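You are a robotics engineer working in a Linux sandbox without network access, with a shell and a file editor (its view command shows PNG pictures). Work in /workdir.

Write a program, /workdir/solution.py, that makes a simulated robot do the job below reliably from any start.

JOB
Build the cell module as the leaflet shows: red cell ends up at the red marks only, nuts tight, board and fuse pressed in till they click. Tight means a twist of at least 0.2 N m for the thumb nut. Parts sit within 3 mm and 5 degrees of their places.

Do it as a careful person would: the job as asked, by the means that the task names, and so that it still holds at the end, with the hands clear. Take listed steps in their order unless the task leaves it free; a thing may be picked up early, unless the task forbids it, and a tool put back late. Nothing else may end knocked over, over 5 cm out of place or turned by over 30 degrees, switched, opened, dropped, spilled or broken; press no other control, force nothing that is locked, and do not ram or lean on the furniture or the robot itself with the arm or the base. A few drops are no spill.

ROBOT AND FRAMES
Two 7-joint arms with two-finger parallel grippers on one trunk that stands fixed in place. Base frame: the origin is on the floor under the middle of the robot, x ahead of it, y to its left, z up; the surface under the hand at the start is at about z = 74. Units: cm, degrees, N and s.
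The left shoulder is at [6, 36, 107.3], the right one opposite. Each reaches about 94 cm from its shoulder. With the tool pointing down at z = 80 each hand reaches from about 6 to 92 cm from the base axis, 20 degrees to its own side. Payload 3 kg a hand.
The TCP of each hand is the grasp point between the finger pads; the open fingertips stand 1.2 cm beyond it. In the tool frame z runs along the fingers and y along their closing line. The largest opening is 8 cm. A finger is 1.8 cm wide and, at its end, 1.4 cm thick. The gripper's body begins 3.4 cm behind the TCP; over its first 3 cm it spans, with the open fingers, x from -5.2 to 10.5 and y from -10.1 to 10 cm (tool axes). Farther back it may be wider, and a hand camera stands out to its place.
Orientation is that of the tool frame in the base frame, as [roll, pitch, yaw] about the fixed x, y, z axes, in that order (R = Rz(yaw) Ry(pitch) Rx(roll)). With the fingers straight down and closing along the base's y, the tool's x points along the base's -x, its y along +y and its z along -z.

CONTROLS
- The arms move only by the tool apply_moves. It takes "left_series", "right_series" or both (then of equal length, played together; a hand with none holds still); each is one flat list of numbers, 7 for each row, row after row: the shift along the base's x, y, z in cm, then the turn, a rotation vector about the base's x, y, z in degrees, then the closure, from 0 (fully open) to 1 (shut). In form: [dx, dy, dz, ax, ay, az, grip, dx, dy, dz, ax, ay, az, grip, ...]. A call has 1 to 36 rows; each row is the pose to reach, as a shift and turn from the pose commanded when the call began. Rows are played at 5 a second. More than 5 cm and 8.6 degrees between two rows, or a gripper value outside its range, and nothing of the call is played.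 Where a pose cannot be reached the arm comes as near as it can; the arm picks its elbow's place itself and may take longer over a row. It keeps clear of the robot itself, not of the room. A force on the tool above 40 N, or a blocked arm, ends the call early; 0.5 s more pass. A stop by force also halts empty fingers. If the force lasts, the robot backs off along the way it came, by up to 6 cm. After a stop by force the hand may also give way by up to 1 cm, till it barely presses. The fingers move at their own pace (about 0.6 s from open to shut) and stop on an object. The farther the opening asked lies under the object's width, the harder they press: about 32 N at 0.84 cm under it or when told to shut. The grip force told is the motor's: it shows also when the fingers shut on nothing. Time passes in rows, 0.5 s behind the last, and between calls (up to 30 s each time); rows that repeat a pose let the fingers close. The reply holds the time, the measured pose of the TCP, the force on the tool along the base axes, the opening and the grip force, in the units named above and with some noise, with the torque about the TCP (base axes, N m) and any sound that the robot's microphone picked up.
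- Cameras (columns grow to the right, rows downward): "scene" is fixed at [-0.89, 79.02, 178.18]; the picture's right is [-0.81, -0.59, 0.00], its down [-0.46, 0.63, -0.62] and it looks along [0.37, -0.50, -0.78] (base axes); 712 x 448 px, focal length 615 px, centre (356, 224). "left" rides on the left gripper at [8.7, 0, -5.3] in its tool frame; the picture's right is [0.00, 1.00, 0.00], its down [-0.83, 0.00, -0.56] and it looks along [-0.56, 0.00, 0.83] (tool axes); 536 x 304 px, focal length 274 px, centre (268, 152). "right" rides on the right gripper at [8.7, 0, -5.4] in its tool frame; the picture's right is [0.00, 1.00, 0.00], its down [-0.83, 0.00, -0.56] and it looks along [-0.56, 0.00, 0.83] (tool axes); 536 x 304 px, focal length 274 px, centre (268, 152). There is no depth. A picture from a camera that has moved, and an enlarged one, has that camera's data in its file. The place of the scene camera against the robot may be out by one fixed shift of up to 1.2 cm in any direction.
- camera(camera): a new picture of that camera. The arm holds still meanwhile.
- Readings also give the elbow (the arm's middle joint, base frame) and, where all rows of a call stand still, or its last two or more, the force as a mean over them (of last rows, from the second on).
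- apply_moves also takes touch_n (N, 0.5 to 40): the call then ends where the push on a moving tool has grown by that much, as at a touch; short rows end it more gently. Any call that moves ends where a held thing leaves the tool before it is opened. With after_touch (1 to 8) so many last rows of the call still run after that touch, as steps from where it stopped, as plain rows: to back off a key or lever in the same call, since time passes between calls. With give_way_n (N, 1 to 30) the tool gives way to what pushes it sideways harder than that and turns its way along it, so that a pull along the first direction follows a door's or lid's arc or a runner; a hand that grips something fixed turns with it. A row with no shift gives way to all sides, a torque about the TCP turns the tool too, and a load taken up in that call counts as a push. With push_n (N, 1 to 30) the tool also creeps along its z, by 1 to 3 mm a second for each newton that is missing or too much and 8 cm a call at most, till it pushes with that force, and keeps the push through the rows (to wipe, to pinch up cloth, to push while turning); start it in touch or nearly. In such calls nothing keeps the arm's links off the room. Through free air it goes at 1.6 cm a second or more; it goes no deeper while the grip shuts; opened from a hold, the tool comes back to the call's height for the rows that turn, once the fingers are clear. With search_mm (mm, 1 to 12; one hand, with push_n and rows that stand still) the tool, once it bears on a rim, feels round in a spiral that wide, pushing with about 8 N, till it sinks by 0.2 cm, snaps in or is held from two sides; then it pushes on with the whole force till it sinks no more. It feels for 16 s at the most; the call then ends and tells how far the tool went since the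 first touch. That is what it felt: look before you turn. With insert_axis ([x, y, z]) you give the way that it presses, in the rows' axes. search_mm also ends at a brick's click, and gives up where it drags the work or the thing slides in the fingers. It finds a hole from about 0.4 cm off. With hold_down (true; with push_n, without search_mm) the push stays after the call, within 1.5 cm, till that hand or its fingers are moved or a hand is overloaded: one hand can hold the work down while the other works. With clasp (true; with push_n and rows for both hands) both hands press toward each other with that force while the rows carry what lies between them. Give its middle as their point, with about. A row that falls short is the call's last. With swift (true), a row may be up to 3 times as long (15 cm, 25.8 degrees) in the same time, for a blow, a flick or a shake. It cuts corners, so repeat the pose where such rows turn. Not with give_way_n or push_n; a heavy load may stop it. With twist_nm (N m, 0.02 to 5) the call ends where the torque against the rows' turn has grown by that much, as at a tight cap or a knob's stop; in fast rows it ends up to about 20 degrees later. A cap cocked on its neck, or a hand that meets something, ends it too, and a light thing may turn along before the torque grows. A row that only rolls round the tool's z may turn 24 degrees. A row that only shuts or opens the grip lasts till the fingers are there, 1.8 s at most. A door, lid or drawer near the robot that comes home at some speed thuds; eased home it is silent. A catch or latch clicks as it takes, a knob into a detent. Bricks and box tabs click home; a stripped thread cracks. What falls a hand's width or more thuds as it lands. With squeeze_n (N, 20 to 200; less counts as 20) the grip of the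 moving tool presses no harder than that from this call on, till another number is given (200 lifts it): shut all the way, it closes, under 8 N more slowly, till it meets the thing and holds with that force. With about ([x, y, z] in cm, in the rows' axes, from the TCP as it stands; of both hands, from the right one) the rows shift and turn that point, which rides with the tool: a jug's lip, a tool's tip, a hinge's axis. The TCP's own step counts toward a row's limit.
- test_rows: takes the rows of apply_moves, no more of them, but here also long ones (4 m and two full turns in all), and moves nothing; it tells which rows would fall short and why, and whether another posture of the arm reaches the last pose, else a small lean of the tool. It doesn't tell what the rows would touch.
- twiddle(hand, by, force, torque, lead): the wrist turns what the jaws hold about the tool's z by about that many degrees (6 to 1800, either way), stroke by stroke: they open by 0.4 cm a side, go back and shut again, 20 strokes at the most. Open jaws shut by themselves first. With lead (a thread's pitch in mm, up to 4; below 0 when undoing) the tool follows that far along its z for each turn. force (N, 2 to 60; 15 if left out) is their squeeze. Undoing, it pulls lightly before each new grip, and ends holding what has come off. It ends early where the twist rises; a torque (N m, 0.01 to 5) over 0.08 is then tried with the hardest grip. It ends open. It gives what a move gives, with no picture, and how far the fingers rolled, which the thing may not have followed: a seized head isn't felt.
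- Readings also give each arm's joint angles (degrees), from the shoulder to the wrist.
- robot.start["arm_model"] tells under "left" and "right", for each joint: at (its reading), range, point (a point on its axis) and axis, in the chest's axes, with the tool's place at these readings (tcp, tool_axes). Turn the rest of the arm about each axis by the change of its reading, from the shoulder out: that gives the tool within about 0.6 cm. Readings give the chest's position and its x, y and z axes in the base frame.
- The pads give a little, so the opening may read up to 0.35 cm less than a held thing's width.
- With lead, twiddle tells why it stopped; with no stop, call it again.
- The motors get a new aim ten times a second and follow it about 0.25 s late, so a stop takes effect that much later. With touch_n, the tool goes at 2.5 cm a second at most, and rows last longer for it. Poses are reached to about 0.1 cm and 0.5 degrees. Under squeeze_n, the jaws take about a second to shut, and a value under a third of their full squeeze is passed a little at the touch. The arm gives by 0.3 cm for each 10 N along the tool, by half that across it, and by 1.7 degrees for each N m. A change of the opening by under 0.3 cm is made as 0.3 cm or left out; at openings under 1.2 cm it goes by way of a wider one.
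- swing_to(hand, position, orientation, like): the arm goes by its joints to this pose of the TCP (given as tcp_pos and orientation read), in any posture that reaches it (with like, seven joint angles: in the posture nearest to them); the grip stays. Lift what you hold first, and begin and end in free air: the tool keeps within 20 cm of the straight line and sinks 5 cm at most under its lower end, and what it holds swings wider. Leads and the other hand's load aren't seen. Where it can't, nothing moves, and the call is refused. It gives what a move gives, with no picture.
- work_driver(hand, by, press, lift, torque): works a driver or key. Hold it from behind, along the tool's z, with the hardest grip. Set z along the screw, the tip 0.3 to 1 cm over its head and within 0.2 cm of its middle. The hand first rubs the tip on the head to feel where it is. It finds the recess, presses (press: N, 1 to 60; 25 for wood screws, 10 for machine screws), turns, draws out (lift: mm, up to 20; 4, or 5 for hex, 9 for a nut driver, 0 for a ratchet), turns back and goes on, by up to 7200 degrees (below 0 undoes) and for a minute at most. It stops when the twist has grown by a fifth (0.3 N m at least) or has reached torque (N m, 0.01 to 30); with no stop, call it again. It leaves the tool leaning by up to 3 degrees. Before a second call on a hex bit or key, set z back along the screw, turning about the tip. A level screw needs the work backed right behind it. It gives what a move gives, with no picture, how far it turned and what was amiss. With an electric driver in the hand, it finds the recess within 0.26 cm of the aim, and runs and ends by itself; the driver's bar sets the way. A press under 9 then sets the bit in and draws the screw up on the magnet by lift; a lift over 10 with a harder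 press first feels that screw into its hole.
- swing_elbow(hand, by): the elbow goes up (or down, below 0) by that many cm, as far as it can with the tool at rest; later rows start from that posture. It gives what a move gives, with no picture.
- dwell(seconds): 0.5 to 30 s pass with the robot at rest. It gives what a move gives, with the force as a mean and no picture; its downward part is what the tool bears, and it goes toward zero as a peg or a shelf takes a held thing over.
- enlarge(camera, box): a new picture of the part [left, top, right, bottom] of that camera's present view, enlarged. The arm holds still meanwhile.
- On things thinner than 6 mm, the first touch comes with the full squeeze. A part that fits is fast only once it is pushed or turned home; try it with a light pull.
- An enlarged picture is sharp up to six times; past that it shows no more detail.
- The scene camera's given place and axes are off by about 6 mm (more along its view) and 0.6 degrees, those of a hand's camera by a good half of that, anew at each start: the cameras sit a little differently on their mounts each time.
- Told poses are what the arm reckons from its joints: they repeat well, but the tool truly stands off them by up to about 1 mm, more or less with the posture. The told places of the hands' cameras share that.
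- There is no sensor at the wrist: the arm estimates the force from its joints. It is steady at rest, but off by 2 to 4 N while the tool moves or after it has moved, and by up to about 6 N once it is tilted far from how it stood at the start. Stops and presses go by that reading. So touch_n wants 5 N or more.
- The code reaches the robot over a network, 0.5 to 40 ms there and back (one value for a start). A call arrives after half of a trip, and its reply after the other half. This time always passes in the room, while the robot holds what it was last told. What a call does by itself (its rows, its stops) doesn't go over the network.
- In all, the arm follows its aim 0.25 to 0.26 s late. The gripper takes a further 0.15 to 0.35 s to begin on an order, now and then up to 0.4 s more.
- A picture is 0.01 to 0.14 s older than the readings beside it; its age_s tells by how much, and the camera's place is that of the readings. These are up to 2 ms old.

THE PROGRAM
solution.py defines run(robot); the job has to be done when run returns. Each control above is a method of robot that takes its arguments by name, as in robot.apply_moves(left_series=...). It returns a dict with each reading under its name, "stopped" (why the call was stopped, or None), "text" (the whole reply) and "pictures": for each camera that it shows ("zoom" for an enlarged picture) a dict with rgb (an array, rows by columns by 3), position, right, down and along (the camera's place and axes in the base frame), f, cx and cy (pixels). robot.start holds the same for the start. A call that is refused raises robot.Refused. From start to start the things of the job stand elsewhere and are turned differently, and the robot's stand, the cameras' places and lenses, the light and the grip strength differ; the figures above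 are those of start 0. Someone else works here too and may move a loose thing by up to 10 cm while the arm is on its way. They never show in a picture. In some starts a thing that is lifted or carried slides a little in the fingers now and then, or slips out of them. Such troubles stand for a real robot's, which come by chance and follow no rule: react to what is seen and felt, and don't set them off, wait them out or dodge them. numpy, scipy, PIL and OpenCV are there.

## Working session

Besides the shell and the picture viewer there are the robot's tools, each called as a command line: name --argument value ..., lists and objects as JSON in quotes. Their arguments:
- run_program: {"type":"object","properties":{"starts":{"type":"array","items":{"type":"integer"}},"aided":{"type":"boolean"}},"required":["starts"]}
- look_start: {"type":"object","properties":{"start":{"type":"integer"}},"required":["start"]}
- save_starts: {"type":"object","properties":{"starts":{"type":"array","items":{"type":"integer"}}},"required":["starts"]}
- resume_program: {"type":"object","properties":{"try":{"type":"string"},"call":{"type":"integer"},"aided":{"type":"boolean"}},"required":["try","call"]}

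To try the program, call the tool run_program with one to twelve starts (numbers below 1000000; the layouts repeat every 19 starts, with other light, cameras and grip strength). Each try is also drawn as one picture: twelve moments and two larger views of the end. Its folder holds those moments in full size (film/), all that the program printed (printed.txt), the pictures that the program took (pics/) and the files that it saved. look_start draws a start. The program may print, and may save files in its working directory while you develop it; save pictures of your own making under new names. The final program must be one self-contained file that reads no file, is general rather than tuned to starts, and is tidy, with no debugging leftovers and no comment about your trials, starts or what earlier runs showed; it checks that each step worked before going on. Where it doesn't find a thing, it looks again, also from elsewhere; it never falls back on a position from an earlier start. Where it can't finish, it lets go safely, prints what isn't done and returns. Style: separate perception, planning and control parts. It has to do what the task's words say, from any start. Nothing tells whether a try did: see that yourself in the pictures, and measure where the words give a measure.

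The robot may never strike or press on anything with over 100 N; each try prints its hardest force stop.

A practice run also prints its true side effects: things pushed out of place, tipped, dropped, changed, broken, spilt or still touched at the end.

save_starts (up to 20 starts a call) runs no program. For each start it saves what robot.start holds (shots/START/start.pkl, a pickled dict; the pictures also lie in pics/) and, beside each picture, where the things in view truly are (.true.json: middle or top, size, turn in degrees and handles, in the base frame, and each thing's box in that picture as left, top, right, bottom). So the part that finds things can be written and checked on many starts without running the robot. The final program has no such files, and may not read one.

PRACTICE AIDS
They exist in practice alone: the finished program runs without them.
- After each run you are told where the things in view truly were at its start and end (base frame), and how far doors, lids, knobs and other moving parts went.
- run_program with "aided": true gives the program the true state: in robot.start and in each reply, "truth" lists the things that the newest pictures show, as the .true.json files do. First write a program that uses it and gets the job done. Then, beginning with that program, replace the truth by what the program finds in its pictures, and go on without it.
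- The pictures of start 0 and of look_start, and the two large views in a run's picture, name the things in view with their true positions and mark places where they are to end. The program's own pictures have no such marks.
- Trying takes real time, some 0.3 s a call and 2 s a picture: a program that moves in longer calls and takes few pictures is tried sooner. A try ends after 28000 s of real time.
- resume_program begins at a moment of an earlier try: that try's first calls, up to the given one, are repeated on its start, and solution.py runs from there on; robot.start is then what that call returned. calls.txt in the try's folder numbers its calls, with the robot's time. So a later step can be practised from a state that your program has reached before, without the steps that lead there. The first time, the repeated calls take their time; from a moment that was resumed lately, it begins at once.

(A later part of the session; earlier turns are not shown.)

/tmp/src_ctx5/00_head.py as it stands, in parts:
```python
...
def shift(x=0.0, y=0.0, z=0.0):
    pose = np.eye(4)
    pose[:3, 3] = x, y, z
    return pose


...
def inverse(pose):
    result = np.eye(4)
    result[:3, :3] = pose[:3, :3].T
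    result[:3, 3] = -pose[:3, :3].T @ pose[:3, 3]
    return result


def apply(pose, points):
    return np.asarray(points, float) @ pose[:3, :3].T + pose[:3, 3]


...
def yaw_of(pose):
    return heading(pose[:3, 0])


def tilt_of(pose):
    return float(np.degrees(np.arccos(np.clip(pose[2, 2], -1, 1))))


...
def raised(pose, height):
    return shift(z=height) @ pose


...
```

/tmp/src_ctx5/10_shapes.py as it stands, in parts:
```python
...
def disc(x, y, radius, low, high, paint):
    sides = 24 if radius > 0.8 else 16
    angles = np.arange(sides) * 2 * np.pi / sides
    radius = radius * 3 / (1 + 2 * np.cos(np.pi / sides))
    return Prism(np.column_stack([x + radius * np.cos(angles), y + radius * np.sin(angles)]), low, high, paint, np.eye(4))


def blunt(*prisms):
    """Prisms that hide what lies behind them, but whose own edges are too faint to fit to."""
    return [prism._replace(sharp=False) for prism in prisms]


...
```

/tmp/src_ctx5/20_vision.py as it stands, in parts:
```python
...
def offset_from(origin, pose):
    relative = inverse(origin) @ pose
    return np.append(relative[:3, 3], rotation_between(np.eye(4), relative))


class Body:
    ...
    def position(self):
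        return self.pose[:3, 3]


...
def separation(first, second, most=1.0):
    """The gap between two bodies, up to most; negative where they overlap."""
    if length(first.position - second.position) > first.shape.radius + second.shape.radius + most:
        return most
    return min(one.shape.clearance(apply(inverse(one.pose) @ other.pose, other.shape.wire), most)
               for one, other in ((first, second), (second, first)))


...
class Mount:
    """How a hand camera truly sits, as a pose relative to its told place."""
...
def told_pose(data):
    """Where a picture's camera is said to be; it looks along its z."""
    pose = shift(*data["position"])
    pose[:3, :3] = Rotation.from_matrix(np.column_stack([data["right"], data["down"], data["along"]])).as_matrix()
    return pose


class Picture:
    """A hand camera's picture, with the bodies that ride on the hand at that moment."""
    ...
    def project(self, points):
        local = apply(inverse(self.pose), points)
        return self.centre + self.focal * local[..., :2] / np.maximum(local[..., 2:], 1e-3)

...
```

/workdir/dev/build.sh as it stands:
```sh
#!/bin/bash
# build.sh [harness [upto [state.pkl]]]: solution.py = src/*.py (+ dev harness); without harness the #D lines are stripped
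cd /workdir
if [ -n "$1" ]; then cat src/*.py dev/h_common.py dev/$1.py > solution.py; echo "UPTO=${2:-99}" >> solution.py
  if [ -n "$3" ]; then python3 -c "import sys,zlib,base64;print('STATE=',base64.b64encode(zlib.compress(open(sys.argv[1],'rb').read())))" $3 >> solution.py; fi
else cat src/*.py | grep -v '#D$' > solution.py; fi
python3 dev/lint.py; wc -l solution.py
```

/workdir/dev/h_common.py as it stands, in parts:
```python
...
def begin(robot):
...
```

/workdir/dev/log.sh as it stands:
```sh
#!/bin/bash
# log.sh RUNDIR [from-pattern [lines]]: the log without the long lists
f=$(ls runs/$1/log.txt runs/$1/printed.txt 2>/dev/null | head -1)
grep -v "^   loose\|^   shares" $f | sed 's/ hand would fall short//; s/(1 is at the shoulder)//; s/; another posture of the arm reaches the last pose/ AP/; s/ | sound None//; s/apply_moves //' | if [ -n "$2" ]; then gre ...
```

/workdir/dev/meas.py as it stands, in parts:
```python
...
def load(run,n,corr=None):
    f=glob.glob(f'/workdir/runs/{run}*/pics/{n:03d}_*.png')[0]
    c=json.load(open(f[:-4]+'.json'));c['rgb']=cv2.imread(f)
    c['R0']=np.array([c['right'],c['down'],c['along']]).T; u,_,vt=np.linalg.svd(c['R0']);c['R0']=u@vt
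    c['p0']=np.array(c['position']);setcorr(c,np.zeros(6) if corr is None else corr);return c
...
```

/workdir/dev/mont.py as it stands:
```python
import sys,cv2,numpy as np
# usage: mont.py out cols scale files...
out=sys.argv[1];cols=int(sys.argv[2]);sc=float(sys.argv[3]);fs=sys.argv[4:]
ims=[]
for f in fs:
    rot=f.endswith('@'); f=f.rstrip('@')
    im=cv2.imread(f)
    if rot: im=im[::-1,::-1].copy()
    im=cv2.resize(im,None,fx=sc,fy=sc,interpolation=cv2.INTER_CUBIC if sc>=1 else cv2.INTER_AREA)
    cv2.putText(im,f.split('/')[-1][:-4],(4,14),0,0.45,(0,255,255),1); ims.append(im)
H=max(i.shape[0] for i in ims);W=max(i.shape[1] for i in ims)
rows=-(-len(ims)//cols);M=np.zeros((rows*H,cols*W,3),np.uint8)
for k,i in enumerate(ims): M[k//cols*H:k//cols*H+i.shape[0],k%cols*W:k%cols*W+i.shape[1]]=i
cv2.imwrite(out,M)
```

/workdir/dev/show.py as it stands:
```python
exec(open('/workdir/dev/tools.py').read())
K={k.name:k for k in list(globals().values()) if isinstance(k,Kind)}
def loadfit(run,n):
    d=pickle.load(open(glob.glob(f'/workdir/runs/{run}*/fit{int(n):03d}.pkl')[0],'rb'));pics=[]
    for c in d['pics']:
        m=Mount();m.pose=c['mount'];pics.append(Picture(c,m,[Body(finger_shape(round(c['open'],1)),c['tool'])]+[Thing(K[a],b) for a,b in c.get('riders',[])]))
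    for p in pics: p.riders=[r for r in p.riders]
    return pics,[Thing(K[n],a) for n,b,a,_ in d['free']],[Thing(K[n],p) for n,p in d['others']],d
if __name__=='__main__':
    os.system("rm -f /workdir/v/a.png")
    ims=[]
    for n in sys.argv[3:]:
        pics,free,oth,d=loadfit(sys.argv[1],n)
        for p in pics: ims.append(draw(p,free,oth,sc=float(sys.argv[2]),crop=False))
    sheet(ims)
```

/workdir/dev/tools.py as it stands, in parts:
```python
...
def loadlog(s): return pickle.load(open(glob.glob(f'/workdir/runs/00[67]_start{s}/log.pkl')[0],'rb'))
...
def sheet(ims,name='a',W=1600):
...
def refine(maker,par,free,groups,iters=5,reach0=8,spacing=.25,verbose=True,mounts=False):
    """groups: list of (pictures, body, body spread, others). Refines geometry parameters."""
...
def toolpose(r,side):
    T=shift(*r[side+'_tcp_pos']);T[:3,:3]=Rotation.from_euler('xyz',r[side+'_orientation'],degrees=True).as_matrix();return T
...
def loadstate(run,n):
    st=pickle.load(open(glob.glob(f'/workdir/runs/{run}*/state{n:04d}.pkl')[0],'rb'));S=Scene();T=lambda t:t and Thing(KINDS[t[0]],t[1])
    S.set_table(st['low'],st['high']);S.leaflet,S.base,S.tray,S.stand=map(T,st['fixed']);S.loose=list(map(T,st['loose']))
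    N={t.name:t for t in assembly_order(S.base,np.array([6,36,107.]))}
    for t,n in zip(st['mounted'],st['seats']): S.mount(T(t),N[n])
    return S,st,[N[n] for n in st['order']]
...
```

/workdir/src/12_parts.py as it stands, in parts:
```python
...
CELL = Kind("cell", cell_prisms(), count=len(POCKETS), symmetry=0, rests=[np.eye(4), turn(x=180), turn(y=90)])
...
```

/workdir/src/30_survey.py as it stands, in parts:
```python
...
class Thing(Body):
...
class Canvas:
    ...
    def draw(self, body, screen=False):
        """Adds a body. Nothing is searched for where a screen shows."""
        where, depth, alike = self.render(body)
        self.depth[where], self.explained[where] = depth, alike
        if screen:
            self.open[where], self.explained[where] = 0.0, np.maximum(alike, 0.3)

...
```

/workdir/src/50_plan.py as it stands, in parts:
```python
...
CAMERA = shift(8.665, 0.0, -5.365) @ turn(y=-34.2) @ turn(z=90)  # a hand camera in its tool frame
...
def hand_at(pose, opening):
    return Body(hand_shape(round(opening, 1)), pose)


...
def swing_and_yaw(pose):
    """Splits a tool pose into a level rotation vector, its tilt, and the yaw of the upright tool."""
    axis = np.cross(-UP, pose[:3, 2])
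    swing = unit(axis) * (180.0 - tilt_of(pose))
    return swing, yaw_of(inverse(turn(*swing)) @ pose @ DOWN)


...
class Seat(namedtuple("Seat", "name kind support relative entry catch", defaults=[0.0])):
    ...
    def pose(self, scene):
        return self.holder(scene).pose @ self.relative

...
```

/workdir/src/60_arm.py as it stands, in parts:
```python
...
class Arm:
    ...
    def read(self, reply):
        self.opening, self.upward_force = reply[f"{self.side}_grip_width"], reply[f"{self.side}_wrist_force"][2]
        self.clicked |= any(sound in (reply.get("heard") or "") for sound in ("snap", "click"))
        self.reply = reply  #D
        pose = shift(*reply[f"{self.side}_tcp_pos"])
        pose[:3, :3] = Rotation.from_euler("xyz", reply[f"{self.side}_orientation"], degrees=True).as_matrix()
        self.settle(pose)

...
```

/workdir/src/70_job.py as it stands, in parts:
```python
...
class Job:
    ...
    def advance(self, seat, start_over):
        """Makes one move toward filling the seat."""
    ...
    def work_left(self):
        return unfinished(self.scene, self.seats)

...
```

```bash
cd /workdir; for s in 9 13 1 2; do echo "# $s"; dev/log.sh 031_start$s | grep "gripped\|hold\|  seat\|inspect" | head -56 | awk '/gripped/{printf "\n%s ", ($0 ~ /-3.4/)?"dn":"UP"} /hold/{$1="";$2="";printf "%s | ",$0} /seat/{printf "%s %s | ",$2,$3} /inspect/{$1="";$2="";$3="";printf "%s",$0}' | cut -c1-130; done; python3 dev/show.py 031_start9 1 22 27 30
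```

```text
# 9

UP   0.95 [-0. 0.03 0.01] [-0.25 -0.01 -0. ] | False 0.01 |    0.88 [ 0.06 -0.01 0.01 -0.46 0. -0.02]
dn   0.91 [0.01 0. 0. ] [ 0.07 0.81 -0. ] | False 0.01 |    0.91 [ 0.08 0. 0.06 -0.35 -0.94 0.07]
UP   0.77 [-0.03 0.03 0.01] [-0.27 -1.01 0. ] | False -0.00 |    0.85 [-0.08 0.09 0.07 0.49 0.21 0.07]
dn   0.93 [0.05 0. 0.01] [0. 1. 0.01] | False -0.00 |    0.88 [ 0.1 0.03 0.06 -0.3 -1.01 0.17]
UP   0.90 [-0.17 0.01 0.05] [-0.03 -2.54 0.01] | True 1.44 |   0.93 [ 0.03 -0.03 -0.06] [0.24 1.27 0.01] | True 1.37 | 
# 13

UP   0.72 [ 0.01 -0.01 -0.03] [ 0.02 0.07 -0. ] | False 0.06 |    0.88 [ 0.04 0.04 0. -0.36 -0.12 -0.01]
dn   0.77 [ 0.04 0.02 -0.03] [-0.4 0.72 0. ] | False 0.02 |    0.87 [ 0.05 0. 0.04 -0.04 -0.6 -0.01]
UP   0.68 [-0.02 -0.03 -0.06] [ 0.26 -0.18 -0. ] | True 0.04 |    0.82 [-0.04 -0.02 0.05 0.13 -0.19 0. ]
dn   0.82 [ 0.06 0. -0.01] [-0.03 0.67 -0. ] | False 0.01 |    0.97 [-0.07 0.08 0.01 -0.5 0.43 -0. ]
UP   0.84 [ 0.03 -0.03 -0. ] [0.31 0.43 0. ] | False -0.04 |    0.95 [-0.04 -0.04 0.03 -0.3 0.15 0.05]
dn   0.83 [ 0.02 0. -0.01] [-0.11 0.08 -0. ] | True 0.02 |    0.98 [-0.04 0.06 0. -0.49 0.52 -0.06]
UP   0.84 [-0. 0.03 0. ] [-0.38 0.11 -0. ] | True -0.00 |    0.96 [-0.03 -0.06 0. -0.12 0.23 0.03]
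dn 
dn   0.93 [ 0.02 -0.02 -0. ] [ 0.27 0.79 -0. ] | True -0.01 |    0.91 [ 0.08 -0.01 0.06 0.11 -0.47 0.05]
UP   0.81 [-0.04 -0. -0. ] [-0.01 -0.9 -0. ] | False -0.01 |    0.88 [-0.07 -0.04 0.01 0.41 -0.2 -0.03]
dn   0.80 [ 0.05 0. -0. ] [-0.02 0.91 -0.01] | False -0.01 |    0.96 [-0.11 0.03 0.04 -0.18 0.38 -0.04]
UP   0.90 [-0.16 -0.01 0.03] [ 0.07 -2.3 -0.01] | True 1.38 |   0.81 [ 0.12 0.03 -0.19] [-0.12 2.08 0. ] | True 1.41 | 
# 1

UP   0.98 [-0.03 0.03 -0. ] [-0.3 0.15 0.01] | False 0.06 |    0.87 [-0.01 -0.01 0.06 0.16 -0.07 -0.02]
dn   0.96 [ 0.01 -0.01 -0. ] [0.21 1.13 0. ] | True 0.06 |    0.90 [-0.09 0.01 0.04 0.25 0.45 0.03]
UP   0.95 [-0.02 0.03 -0.06] [-0.27 -0.07 0. ] | True 0.05 |    0.83 [-0.01 -0.09 0.08 -0.7 0.13 0.05]
dn   0.86 [-0.01 0.04 -0.07] [-0.43 0.53 -0. ] | True 1.31 |    0.80 [ 0. -0.09 0.03 0.46 0.21 0.01]
UP   0.77 [ 0.03 -0.02 -0.01] [ 0.12 -0.11 -0. ] | True 0.05 |    0.85 [ 0.03 -0.01 0.04 0.38 0.57 -0.05]
dn   0.82 [ 0.03 -0.02 -0.03] [ 0.32 1. -0.01] | False 0.03 |    0.77 [-0.1 0.06 0.05 -0.05 0.68 -0.02]
UP   0.86 [ 0. -0.05 0.01] [ 0.35 0.22 -0.01] | False -0.05 |    0.89 [ 0.06 -0.03 0.03 0.38 0.46 0.08]
UP   0.91 [0.01 0.02 0.02] [-0.15 0.26 -0. ] | True 0.01 |    0.97 [-0.02 0.02 0.01 -0.37 0.42 -0.09]
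dn   0.94 [ 0.03 0.01 -0.02] [-0.07 1.01 -0. ] | False 0.02 |    0.86 [-0.02 0.03 0.04 0. 0.35 -0. ]
UP   0.84 [ 0.02 -0.01 -0.01] [0.09 0. 0. ] | False -0.00 |    0.85 [-0.02 -0.03 0.04 0.26 0.07 -0.01]
dn   0.87 [ 0.03 0.01 -0.01] [-0.06 1.08 -0. ] | False 0.01 |    0.82 [-0.12 0.05 0.1 0.14 0.63 0.08]
# 2

UP   0.96 [0.01 0. 0.01] [-0.14 -0.01 0.01] | False 0.02 |    0.84 [ 0.05 -0.04 0.04 -0.92 0.13 0.04]
dn   0.95 [ 0.03 0.03 -0.05] [-0.44 1.27 0.01] | False -0.01 |    0.90 [ 0.06 -0.02 0.06 -0.45 -0.82 -0.14]
UP   0.91 [-0.07 0.02 -0.01] [-0.21 -0.91 0.01] | False 0.01 |    0.82 [-0.12 0.01 0.08 -0.73 -0.11 -0.08]
dn   0.94 [0.04 0. 0.01] [-0.06 1.01 0.01] | False 0.01 |    0.85 [ 0.07 -0.01 0.02 -0.41 -0.58 -0.06]
UP   0.89 [-0.11 0.02 0. ] [-0.12 -1.59 0. ] | True 0.05 |    0.85 [-0.06 0.01 0.05 0.11 -0.04 -0.01]
dn   0.90 [ 0.05 -0.02 -0.01] [ 0.41 0.92 -0. ] | True 0.06 |    0.72 [ 0.09 -0.04 0.01 -0.04 -0.78 -0.03]
UP   0.85 [ 0.01 0.02 -0.02] [-0.24 -0.19 -0. ] | True 0.08 |    0.78 [-0. -0.06 0.03 -0.79 0.02 -0.04]
dn   0.95 [ 0.02 -0.01 -0.02] [ 0.21 0.96 -0. ] | False -0.01 |    0.84 [ 0.05 0.01 -0.02 0.01 -0.39 0.15]
UP   0.79 [ 0.01 0.02 -0.04] [-0.28 -0.35 0. ] | False 0.02 |    0.85 [ 0. -0.05 0.05 -0.78 0.07 -0.03]
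dn   0.82 [ 0.01 0.02 -0.04] [-0.37 0.84 0. ] | True 0.03 |    0.76 [ 0.05 0.02 0.03 0.06 -0.77 -0.07]
UP   0.88 [-0.03 -0.02 -0. ] [ 0.1 -0.29 0. ] | False -0.04 |    0.76 [-0.05 0.05 0.07 0.92 0.01 -0.08]
dn   0.82 [ 0.04 0. -0.01] [0.03 1.05 0. ] | False -0.08 |    0.79 [ 0.09 -0.01 0.08 -0.03 -0.18 -0.04]
UP   0.91 [0. 0. 0.02] [-0. -0.72 0. ] | 
UP   0.86 [0.05 0. 0.03] [-0.02 0.67 0.02] | 
UP   0.77 [-0.03 -0.03 0.01] [ 0.25 -0.35 -0.01] | False -0.12 |    0.77 [-0.13 0.02 0.05 -0.6 -0.38 -0.07]
```

View /workdir/v/a.png

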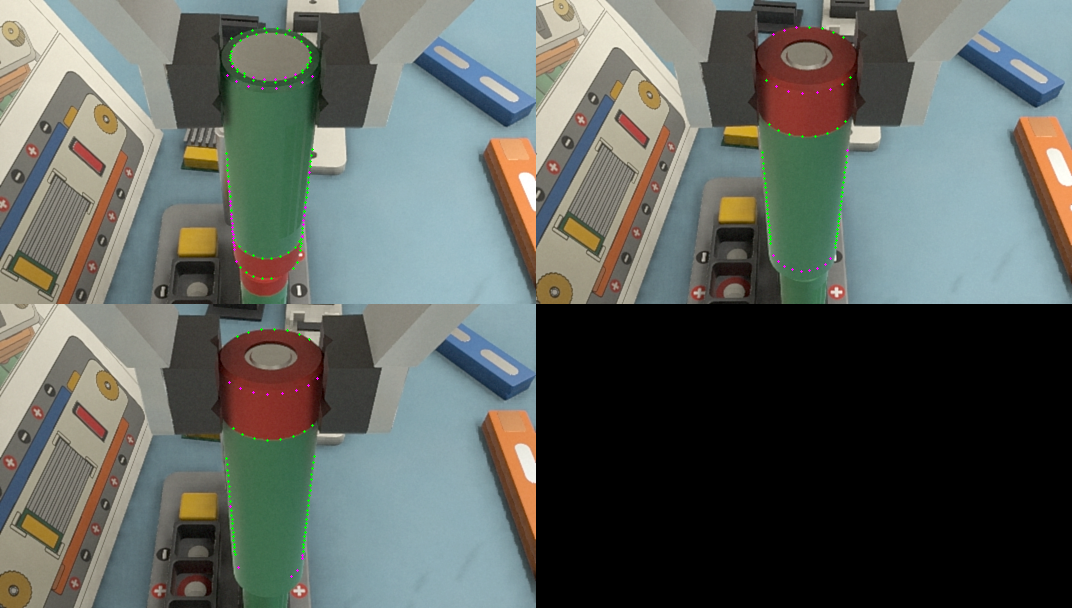

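```bash
cd /workdir; W=200 dev/log.sh 031_start3 | grep -v astray | sed -n '3,12p;56,84p'; echo; W=260 dev/log.sh 031_start2 "== 10 " 12;  W=200 dev/log.sh 031_start2 "== 16 " 22
```

```text
== 0  cell 1 of the long row call 56 real 134
  [5]  look cell 1 strange 0.0 share 0.85 [ 0.4  -0.13 -0.01] [42.27  6.06 77.9 ] 0
  gripped left 2.03 [0.  0.  3.4] (None, 2.1, -90, 0.0, 0.0, 0.0, 0.0, 0.0) [-0.03  0.01  0.03]
  [6]  place base 1 0.97 [0.13 0.11 0.   0.   0.   0.32]
  [7]  hold 0.56 [ 0.01  0.06 -0.01] [-0.3   0.2  -0.01]
  [8]  place base 1 0.93 [-0.15 -0.03  0.02  0.    0.    0.04]
  seat False 0.09 [0.7, 0.5, 1.7] [ 0.02 -0.03]
  [9]  inspect 1 0.90 [-0.05  0.04  0.05 -0.34 -0.02  0.06]
== 1  cell 2 of the long row call 82 real 160
  [10]  look cell 1 strange 0.0 share 0.85 [ 0.17 -0.22 -0.04] [37.28  6.   77.86] 180
  [37]  hold 0.65 [ 0.08  0.02 -0.  ] [-0.29  0.72 -0.  ]
  [38]  place base 1 0.80 [-0.13 -0.02  0.   -0.   -0.    0.1 ]
   call 241 STOP stopped in row 9 (left hand): touch
  seat True 0.05 [2.7, -0.5, -1.5] [0.07 0.03]
  [39]  inspect 1 0.79 [-0.05  0.09  0.08  0.6   0.13  0.03]
== 7  cell 1 of the short row call 244 real 274
  [40]  look cell 1 strange 0.0 share 0.97 [ 0.44 -0.22 -0.01] [42.28 27.01 77.51] 0
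  gripped left 2.03 [0.  0.  3.4] (None, 2.1, -60, 0.0, 0.0, 0.0, 0.0, 0.0) [ 0.06  0.02 -0.01]
  [41]  place base 1 0.98 [ 0.14  0.04  0.   -0.    0.   -0.1 ]
  [42]  hold 0.96 [ 0.02  0.05 -0.07] [-0.54  0.38  0.01]
  [43]  place base 1 0.93 [-0.12  0.03 -0.   -0.   -0.    0.11]
   call 267 STOP stopped in row 9 (left hand): touch
  seat True 0.16 [2.8, 0.6, -1.1] [0.11 0.01]
  [44]  inspect 1 0.89 [-0.06  0.03  0.07  0.32 -0.04  0.06]
== 8  cell 2 of the short row call 270 real 294
  [45]  look cell 1 strange 0.0 share 0.76 [ 0.38 -0.18 -0.02] [42.26 14.02 77.86] 180
  gripped left 2.03 [ 0.   0.  -3.4] (None, 2.1, -75, 0.0, 0.0, 0.0, 0.0, 0.0) [0.02 0.01 0.01]
  [46]  place base 1 1.00 [ 0.11 -0.03 -0.   -0.   -0.   -0.14]
  [47]  hold 0.78 [ 0.11  0.07 -0.06] [-0.45  1.51 -0.  ]
  [48]  place base 1 0.96 [-0.13  0.02  0.    0.    0.    0.11]
  seat False 0.10 [1.2, 0.3, 4.7] [ 0.15 -0.02]
Looking again for the way of the left arm (None).
== recover 0.0 call 296
  [49]  inspect 2 0.70 [-0.08 -0.05 -0.03  0.16 -0.28 -0.9 ]
== 9  cell 3 of the short row call 327 real 386
Looking again for a way to take the cell.
== recover 0.0 call 327
== 9  cell 3 of the short row call 352 real 453
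Looking again for a way to take the cell.

== 10  cell 3 of the short row call 315 real 295
   call 319 STOP stopped in row 5 (left hand): the force on the tool passed its limit at 40 N (the readings are from after the stop); the commanded pose is now the measured one
Looking again for the way of the left arm (stopped in row 5 (left hand): the force on the tool passed its limit at 40 N (the readings are from after the stop); the commanded pose is now the measured one).
== recover 0.0 call 319
== 10  cell 3 of the short row call 344 real 324
  [55]  look cell 1 strange 0.0 share 0.53 [-0.11  0.03 -0.05] [68.96 15.51 77.57] 0
  gripped left 2.04 [0.  0.  3.4] (None, 2.1, -15, 0.0, 0.0, 0.0, 0.0, 0.0) [-0.02  0.02  0.03]
  [56]  place base 1 0.97 [ 0.02 -0.03 -0.   -0.    0.    0.04]
  [57]  hold 0.88 [-0.03 -0.02 -0.  ] [ 0.1  -0.29  0.  ]
  [58]  place base 1 0.92 [-0.04 -0.01 -0.01 -0.    0.   -0.01]
  seat False -0.04 [-0.3, -0.4, 6.4] [-0.   -0.04]
  [59]  inspect 1 0.76 [-0.05  0.05  0.07  0.92  0.01 -0.08]
== 11  cell 2 of the short row call 371 real 346
== 16  first nut call 587 real 518
  [88]  look nut 1 strange 0.0 share 0.88 [-0.12 -0.02  0.01] [39.03 -5.29 73.96] 0
  gripped right 2.43 [0.  0.  1.4] (None, 2.54, 30, 0.0, 0.0, 0.0, 0.0, 0.0) [-0.05 -0.01  0.01]
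  [89]  place clamp bar 2 0.91 [ 0.04  0.07 -0.05 -0.01 -0.01  0.25]
  [90]  hold 0.94 [ 0.01 -0.    0.01] [-0.02 -0.23 -0.01]
   call 611 STOP stopped in row 5 (right hand): touch
  seat True 0.57 [-0.4, -0.7, 1.5] [ 0.07 -0.02]
   screw 1440 {} {'fingers rolled': 1030.0, 'strokes': 7} [53.28  1.94 85.33]
   call 615 test: right: row 2, 3, 4, 5, 6 (row 2: joint 7 at its end ; short by 0.5 cm and 16.0 degrees AP)
   call 616 test: right: row 2, 3, 4, 5, 6 (row 2: joint 7 at its end ; short by 0.7 cm and 17.0 degrees AP)
   call 617 test: right: row 2, 3, 4, 5, 6 (row 2: joint 7 at its end ; short by 1.3 cm and 13.0 degrees AP)
   call 618 test: right: row 2, 3, 4, 5, 6 (row 2: joint 2, 7 at its end ; short by 0.6 cm and 14.0 degrees AP)
   call 619 test: right: row 2, 3, 4, 5, 6 (row 2: joint 7 at its end ; short by 0.8 cm and 14.0 degrees AP)
   call 620 test: right: row 2, 3, 4, 5, 6 (row 2: joint 7 at its end ; short by 2.2 cm and 18.0 degrees AP)
  inspect 0 0.00 [0. 0. 0. 0. 0. 0.]
Looking again for the nut, which is not in its seat.
== recover 0.0 call 620
   call 624 test: right: row 2, 3, 4, 5, 6 (row 2: joint 7 at its end ; short by 2.2 cm and 10.0 degrees AP)
   call 625 test: right: row 2, 3, 4, 5, 6 (row 2: joint 2, 7 at its end ; short by 2.1 cm and 10.0 degrees AP)
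   call 626 test: right: row 2, 3, 4, 5, 6 (row 2: joint 2, 7 at its end ; short by 3.4 cm and 15.0 degrees AP)
Looking again for a way for the right arm.
== recover -4.0 call 626
   call 630 test: right: row 2, 3, 4, 5, 6 (row 2: joint 7 at its end ; short by 2.2 cm and 10.0 degrees AP)
```

```bash
cd /workdir; cat > /tmp/a.py <<'EOF'
import sys;sys.argv=['x'];__name__='x'
exec(open('/workdir/dev/show.py').read())
for n in (2,4):
    pics,free,oth,d=loadfit('031_start3/',n) if 0 else loadfit('031_start3',n)
    for p in pics: print(n,(p.told@inverse(CAMERA))[:3,3],swing_and_yaw(p.told@inverse(CAMERA)),p.focal,p.centre)
for f in sorted(glob.glob('runs/031_start3/pics/0[012]*.json'))[:26]:
    c=json.load(open(f));print(f[-16:],np.round((told_pose(c)@inverse(CAMERA))[:3,3],2),round(c['f'],1),c['cx'],c['cy'],c.get('age_s'))
EOF
python3 /tmp/a.py; ls runs/031_start2/film | head -20; sed -n 312,321p runs/031_start2/calls.txt
```

```text
2 [ 50.213 -13.432  91.005] (array([-0.232, -0.021,  0.   ]), -27.544855601168358) 284.9 [256.8 158.4]
2 [ 50.278 -13.455  90.997] (array([-0.207,  0.194,  0.   ]), 71.72293780433098) 276.2 [270.7 153.5]
2 [ 50.248 -13.456  90.979] (array([-0.169,  0.113,  0.   ]), 171.95013095978467) 273.5 [268. 152.]
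4 [ 50.216 -13.783  90.976] (array([ 0.089,  0.021, -0.   ]), 166.6076266684272) 273.5 [268. 152.]
4 [ 50.835 -14.102  91.041] (array([-0.008,  0.07 ,  0.   ]), -93.01507655551286) 281.3 [260.3 156.4]
4 [ 50.756 -13.697  90.982] (array([-0.023, -0.023,  0.   ]), 6.650364267619385) 278.5 [272.9 154.8]
cs/000_left.json [ 64.8   13.58 108.35] 273.5 268.0 152.0 0.03
s/000_right.json [ 58.34 -31.32 111.13] 273.5 268.0 152.0 0.022
s/000_scene.json [ 17.9  -78.95 143.11] 440.4 356.0 224.0 0.094
cs/003_left.json [ 46.88  25.29 118.29] 273.5 268.0 152.0 0.022
s/006_right.json [ 46.54 -25.36 118.52] 273.5 268.0 152.0 0.038
cs/012_left.json [ 42.88  -2.8  112.32] 273.5 268.0 152.0 0.024
cs/016_left.json [ 42.93  18.93 112.3 ] 273.5 268.0 152.0 0.049
cs/019_left.json [ 57.13  18.88 113.24] 273.5 268.0 152.0 0.05
s/025_right.json [ 42.52 -23.28 112.5 ] 273.5 268.0 152.0 0.044
s/028_right.json [ 42.61 -45.06 112.52] 273.5 268.0 152.0 0.036
00_0s.png
01_30s.png
02_87s.png
03_111s.png
04_143s.png
05_204s.png
06_255s.png
07_361s.png
08_452s.png
09_559s.png
10_771s.png
11_898s.png
312 394.6 s apply_moves
313 396.1 s apply_moves
314 397.9 s apply_moves
315 397.9 s enlarge
316 400.4 s test_rows
317 400.4 s test_rows
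318 406.2 s apply_moves
319 407.6 s apply_moves
320 408.4 s apply_moves
321 409.1 s apply_moves
```

```bash
cd /workdir; cat > /tmp/a.py <<'EOF'
exec(open('/workdir/dev/tools.py').read())
for s in (0,1,2,3,4,5,9,13):
    log,tr=loadlog(s)
    st=pickle.load(open(f'shots/{s}/start.pkl','rb'))
    for side in('left','right'):
        A=[];B=[];Y=[];ro=[]
        for t,sd,c,r in [*log,('',side,st['pictures'][side],st)]:
            if sd!=side: continue
            T=toolpose(r,side);P=told_pose(c)@inverse(CAMERA)
            A.append(np.hstack([T[:3,:3],np.eye(3)]));B.append(P[:3,3]-T[:3,3]);Y.append(round(swing_and_yaw(T)[1]));ro.append(offset_from(T,P)[3:])
        A=np.vstack(A);B=np.concatenate(B);x=np.linalg.solve(A.T@A+1e-2*np.eye(6),A.T@B)
        print(s,side,'tool',x[:3].round(2),'base',x[3:].round(2),'res %.2f'%(A@x-B).std(),'start',B[-3:].round(2),np.mean(ro,0).round(2),Y)
EOF
python3 /tmp/a.py
```

```text
0 left tool [ 0.01  0.01 -0.01] base [-0.12  0.1   0.03] res 0.01 start [-0.14  0.09  0.04] [ 0.07  0.02 -0.  ] [0, 0, 0, 0, -80, 45, -30, 0]
0 right tool [-0.01 -0.01  0.06] base [0.09 0.03 0.02] res 0.01 start [ 0.1   0.03 -0.05] [0.08 0.05 0.03] [0, 0, 0, 0, 80, -45, 30, 0]
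1 left tool [ 0.    0.01 -0.03] base [-0.15 -0.03  0.04] res 0.02 start [-0.16 -0.02  0.07] [ 0.   -0.07 -0.05] [0, 0, 0, 0, -80, 45, -30, 0]
1 right tool [ 0.01  0.   -0.05] base [ 0.06  0.08 -0.08] res 0.02 start [ 0.06  0.08 -0.02] [ 0.02 -0.09 -0.04] [0, 0, 0, 0, 80, -45, 30, 0]
2 left tool [-0.01 -0.    0.01] base [0.16 0.07 0.06] res 0.01 start [0.17 0.07 0.05] [ 0.02  0.   -0.03] [0, 0, 0, 0, -80, 45, -30, 0]
2 right tool [-0.02 -0.01  0.03] base [-0.03 -0.09 -0.01] res 0.01 start [ 0.01 -0.11 -0.06] [ 0.02  0.01 -0.04] [0, 0, 0, 0, 80, -45, 30, 0]
3 left tool [-0.18 -0.02  0.25] base [0.19 0.07 0.01] res 0.02 start [ 0.36  0.04 -0.2 ] [-0.    0.03  0.03] [0, 0, 0, 0, -80, 45, -30, 0]
3 right tool [-0.   -0.   -0.01] base [-0.03 -0.11 -0.06] res 0.02 start [ 0.   -0.1  -0.05] [-0.02  0.04  0.05] [0, 0, 0, 0, 80, -45, 30, 0]
4 left tool [ 0.01 -0.01 -0.02] base [ 0.15 -0.05  0.03] res 0.01 start [ 0.16 -0.04  0.03] [-0.03 -0.01  0.06] [0, 0, 0, 0, -80, 45, -30, 0]
4 right tool [0.01 0.01 0.03] base [-0.05 -0.07 -0.02] res 0.01 start [-0.05 -0.06 -0.02] [-0.03 -0.02  0.08] [0, 0, 0, 0, 80, -45, 30, 0]
5 left tool [-0.02  0.03  0.08] base [-0.    0.15  0.12] res 0.02 start [0.03 0.19 0.02] [-0.01  0.04 -0.03] [0, 0, 0, 0, -80, 45, -30, 0]
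5 right tool [-0.01 -0.02  0.04] base [ 0.08 -0.02 -0.  ] res 0.02 start [ 0.07 -0.04 -0.05] [-0.03  0.02  0.  ] [0, 0, 0, 0, 80, -45, 30, 0]
9 left tool [ 0.   -0.01 -0.06] base [-0.18  0.05 -0.  ] res 0.01 start [-0.18  0.08  0.06] [ 0.02 -0.01  0.  ] [0, 0, 0, 0, -80, 45, -30, 0]
9 right tool [-0.    0.01  0.01] base [ 0.08  0.08 -0.03] res 0.02 start [ 0.09  0.07 -0.05] [ 0.01 -0.   -0.01] [0, 0, 0, 0, 80, -45, 30, 0]
13 left tool [-0.03  0.01  0.04] base [-0.07  0.16  0.1 ] res 0.01 start [-0.04  0.18  0.04] [ 0.04 -0.   -0.  ] [0, 0, 0, 0, -80, 45, -30, 0]
13 right tool [-0.02 -0.    0.03] base [ 0.11 -0.02 -0.02] res 0.02 start [ 0.14 -0.04 -0.01] [ 0.03  0.02 -0.  ] [0, 0, 0, 0, 80, -45, 30, 0]
```

```bash
cd /workdir; grep -n "camera(\|enlarge(" dev/*.py | cut -c1-200 | head; python3 - <<'EOF'
exec(open('/workdir/dev/tools.py').read())
log,tr=loadlog(3);print([k for k in log[0][3]]); print({k:v for k,v in log[0][2].items() if k!='rgb'})
EOF
python3 dev/mont.py v/a.png 2 0.9 runs/031_start2/film/07_361s.png runs/031_start2/film/08_452s.png; cat > /tmp/a.py <<'EOF'
exec(open('/workdir/dev/tools.py').read())
S,st,seats=loadstate('031_start2',315)
print([(t.kind.name,t.position.round(1)) for t in S.loose if t.kind is CELL],S.leaflet.position,yaw_of(S.leaflet.pose),S.low,S.high)
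EOF
python3 /tmp/a.py
```

```text
dev/h3.py:4:        robot.camera(camera=arm.side); return [(t['name'][:6],t['centre'],t['yaw'],t['tilt'],t['foot_top_z']) for t in robot.last.get('truth',[]) if t['name'] in('protection board','fuse')
dev/h4.py:5:        robot.camera(camera='right'); print('  T',[(t['name'][:9],t['centre'],t['yaw'],t['tilt']) for t in robot.last.get('truth',[]) if t['name'] in('thumb nut','clamp bar','battery base'
['stopped', 'time_s', 'left_tcp_pos', 'left_orientation', 'left_wrist_force', 'left_moment', 'left_grip_width', 'left_finger_force', 'left_joint angles', 'left_elbow', 'right_tcp_pos', 'right_orientation', 'right_wrist_force', 'right_moment', 'right_grip_width', 'right_finger_force', 'right_joint angles', 'right_elbow', "left joints allow a turn about the tool's z of", 'chest position', 'chest axes']
{'position': array([ 42.26,  34.03, 120.78]), 'right': array([-0.003,  1.   ,  0.001]), 'down': array([0.977, 0.003, 0.214]), 'along': array([ 0.214,  0.002, -0.977]), 'f': 273.5, 'cx': 268.0, 'cy': 152.0, 'age_s': 0.047}
[('cell', array([64.1, 13.7, 75.1])), ('cell', array([69.1, 15.5, 77.6])), ('cell', array([47.5, 15. , 77.9]))] [63.237 -9.023 74.137] -0.04702092944074487 [ 30. -60.] [83.333 43.333]
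```

View /workdir/v/a.png

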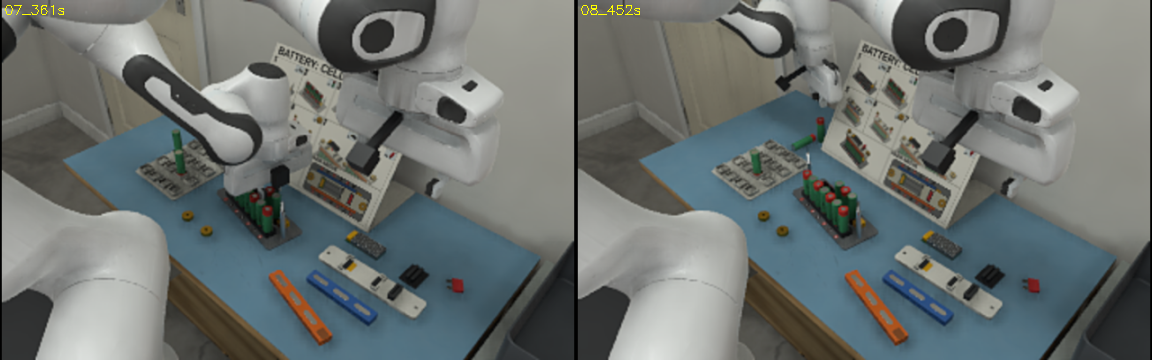

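```bash
cd /workdir; cat > dev/h3.py <<'EOF'
def run(robot):
    robot,job,done=begin(robot)
    arm=job.arms[0];f=arm.follow
    def follow(c):
        print('follow',[(p[:3,3],round(swing_and_yaw(p)[1])) for p in [arm.pose,*c]]);f(c)
    arm.follow=follow
    try: job.advance(job.work_left()[0],False)
    except Lost as e:
        print(e,arm.pose[:3,3],swing_and_yaw(arm.pose),{k:v for k,v in arm.reply.items() if k.startswith('left')})
        r=robot.camera(camera='scene');robot.camera(camera='left');print(list(r))
EOF
dev/build.sh h3 99 runs/031_start2/state0315.pkl
```

```text
2167 solution.py
```

resume_program --try "031_start2" --call 315 --aided true

```text
start 2: the program ran to its end; ended at 408 s after 6 calls; force stops 1, the hardest at 40 N; side effects: module leaflet is still touched; picture: runs/032_start2/film.png
truly, at the start (base frame, cm): battery base middle [51.4, -8.0, 79.4], turned -101.0 degrees; battery cell middle [41.4, 29.4, 77.5], turned -93.0 degrees; battery cell middle [42.5, 15.0, 77.9], turned 137.0 degrees; battery cell middle [64.1, 13.7, 75.0], turned -93.0 degrees; battery cell middle [47.5, 19.0, 77.9], turned -129.0 degrees; battery cell middle [36.0, 18.7, 77.5], turned -23.0 degrees; battery cell middle [52.5, 11.0, 77.9], turned -35.0 degrees; battery cell middle [47.5, 11.0, 77.9], turned 12.0 degrees; battery cell middle [69.0, 15.5, 77.5], turned 140.0 degrees; battery cell middle [42.5, 11.0, 77.9], turned 106.0 degrees; battery cell middle [63.9, 19.1, 77.5], turned -60.0 degrees; battery cell middle [47.5, 15.0, 77.9], turned -160.0 degrees; battery cell middle [42.5, 19.0, 77.9], turned -113.0 degrees; battery cell middle [52.5, 23.0, 77.9], turned -66.0 degrees; long contact strip middle [38.8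, -32.7, 74.7], turned 76.0 degrees; short contact strip middle [45.7, -37.0, 74.7], turned 91.0 degrees
truly, at the end (base frame, cm): battery base middle [51.4, -8.0, 79.4], turned -101.0 degrees; battery cell middle [52.8, -10.9, 78.2], turned -134.0 degrees; battery cell middle [49.5, -7.7, 78.2], turned 126.0 degrees; battery cell middle [64.2, 16.0, 75.1], turned 88.0 degrees; battery cell middle [52.3, -13.3, 78.2], turned -156.0 degrees; battery cell middle [50.8, -0.4, 78.2], turned -35.0 degrees; battery cell middle [50.4, -2.9, 78.2], turned -46.0 degrees; battery cell middle [49.0, -10.1, 78.2], turned 0.0 degrees; battery cell middle [69.0, 15.5, 77.5], turned 140.0 degrees; battery cell middle [48.5, -12.6, 78.2], turned 95.0 degrees; battery cell middle [49.9, -5.2, 78.2], turned -86.0 degrees; battery cell middle [47.5, 15.0, 77.9], turned -160.0 degrees; battery cell middle [48.0, -15.0, 78.2], turned -139.0 degrees; battery cell middle [53.2, -8.4, 78.2], turned -92.0 degrees; long contact strip middle [38.8, -32.7, 74.7], turned 76.0 degrees; short contact strip middle [45.7, -37.0, 74.7], turned 91.0 degrees
follow [(array([53.18, -8.39, 87.23]), -101), (array([53.18, -8.39, 91.23]), -101), (array([69.11, 15.48, 91.2 ]), 75), (array([69.11, 15.48, 87.2 ]), 75)]
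   call 319 apply_moves STOP stopped in row 5 (left hand): the force on the tool passed its limit at 40 N (the readings are from after the stop); the commanded pose is now the measured one | sound None
the way of the left arm (stopped in row 5 (left hand): the force on the tool passed its limit at 40 N (the readings are from after the stop); the commanded pose is now the measured one) [69.24 15.63 89.91] (array([-0.69, -1.06,  0.  ]), 75.20418896034082) {'left_tcp_pos': [69.24, 15.63, 89.91], 'left_orientation': [-178.8, -0.4, -104.8], 'left_wrist_force': [-2.6, 0.4, 2.9], 'left_moment': [-0.13, -0.44, 0.16], 'left_grip_width': 8.01, 'left_finger_force': 0.0, 'left_joint angles': [66.7, 51.0, -60.1, 98.3, 51.0, 60.7, 64.3], 'left_elbow': [23.3, 13.92, 124.0], "left joints allow a turn about the tool's z of": [330.0, -60.0]}
['stopped', 'text', 'taken', 'truth', 'pictures']
```

```bash
cd /workdir; ls runs/032_start2/pics runs/032_start2 | head -20; cat > /tmp/a.py <<'EOF'
exec(open('/workdir/dev/tools.py').read())
S,st,seats=loadstate('031_start2',315)
T=shift(69.24,15.63,89.91);T[:3,:3]=Rotation.from_euler('xyz',[-178.8,-0.4,-104.8],degrees=True).as_matrix()
for dz in (0,-2.7): h=hand_at(raised(T,dz),8);print(separation(h,S.leaflet,5))
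f=sorted(glob.glob('runs/032_start2/pics/*scene.png'))[-1];c=json.load(open(f[:-4]+'.json'));c['rgb']=cv2.imread(f)[...,::-1].copy();p=Picture(c,Mount())
im=cv2.resize(p.rgb[...,::-1],None,fx=4,fy=4,interpolation=cv2.INTER_CUBIC)
for b,col in((hand_at(T,8),(0,255,0)),(S.leaflet,(0,0,255))):
    for q in p.project(apply(b.pose,b.shape.wire)): cv2.circle(im,(int(q[0]*4),int(q[1]*4)),1,col,-1)
q=(p.project(T[:3,3])*4).astype(int);cv2.imwrite('v/a.png',im[max(0,q[1]-450):q[1]+200,max(0,q[0]-350):q[0]+450])
EOF
python3 /tmp/a.py
```

```text
runs/032_start2:
calls.txt
film
film.png
pics
printed.txt
solution.py

runs/032_start2/pics:
351_zoom.json
351_zoom.png
357_scene.json
357_scene.png
358_left.json
358_left.png
-1.2823456425810233
-1.4328401753154232
```

View /workdir/v/a.png

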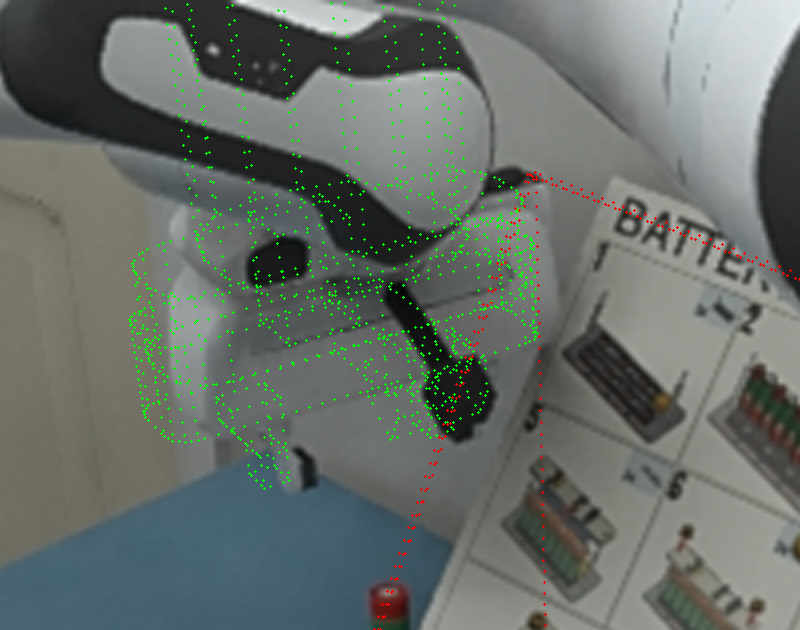

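```bash
cd /workdir; cat > /tmp/a.py <<'EOF'
import sys;sys.argv=['x'];__name__='x'
exec(open('/workdir/dev/show.py').read())
import re
groups=[]
for s in (1,2,5,9,13):
    txt=open(f'runs/031_start{s}/printed.txt').read()
    for n in re.findall(r'\[(\d+)\]  hold',txt)[:12]:
        pics,free,oth,d=loadfit(f'031_start{s}',n)
        b=free[0]
        if b.kind is not CELL: continue
        b.pose=d['free'][0][1]
        if tilt_of(b.pose)%180>1.0 and tilt_of(b.pose)<179: continue
        groups.append((pics,b,[.1,.1,.1,.05,.05,.05],oth))
print(len(groups))
def maker(r,lo,band,hi,rr,rs,rb):
    return [disc(0, 0, r, lo, band, "green"), disc(0, 0, rr, band, hi, "red"), disc(0, 0, rs, -3.5, lo+.02, "silver"), *blunt(disc(0, 0, 0.5, hi, 3.5, "silver"))]
for sel in (1,-1,0):
    G=[(p,Thing(CELL,b.pose),sp,o) for p,b,sp,o in groups if sel==0 or b.pose[2,2]*sel>0]
    refine(maker,dict(r=1.05,lo=-3.46,band=2.29,hi=3.43,rr=1.05,rs=.81,rb=.5),['r','lo','band','hi','rr','rs'],G,iters=4,reach0=4,spacing=.2)
    print(np.mean([(inverse(g[0][0].riders[0].pose)@g[1].pose)[:3,3] for g in G],0),np.std([(inverse(g[0][0].riders[0].pose)@g[1].pose)[:3,3] for g in G],0))
ims=[]
for g in groups[:2]:
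    im=draw(g[0][0],[g[1]],g[3],sc=3);ims.append(im)
sheet(ims)
EOF
python3 /tmp/a.py
```

```text
53
{'r': 1.035, 'lo': -3.508, 'band': 2.274, 'hi': 3.464, 'rr': 1.036, 'rs': 0.81, 'rb': 0.5} med err 0.41
[0.005 0.007 3.364] [0.086 0.026 0.077]
{'r': 1.036, 'lo': -3.479, 'band': 2.411, 'hi': 3.51, 'rr': 1.035, 'rs': 0.787, 'rb': 0.5} med err 0.38
[-0.072  0.015  3.28 ] [0.334 0.033 0.362]
{'r': 1.032, 'lo': -3.477, 'band': 2.348, 'hi': 3.516, 'rr': 1.032, 'rs': 0.778, 'rb': 0.5} med err 0.43
[0.007 0.011 3.345] [0.241 0.028 0.265]
```

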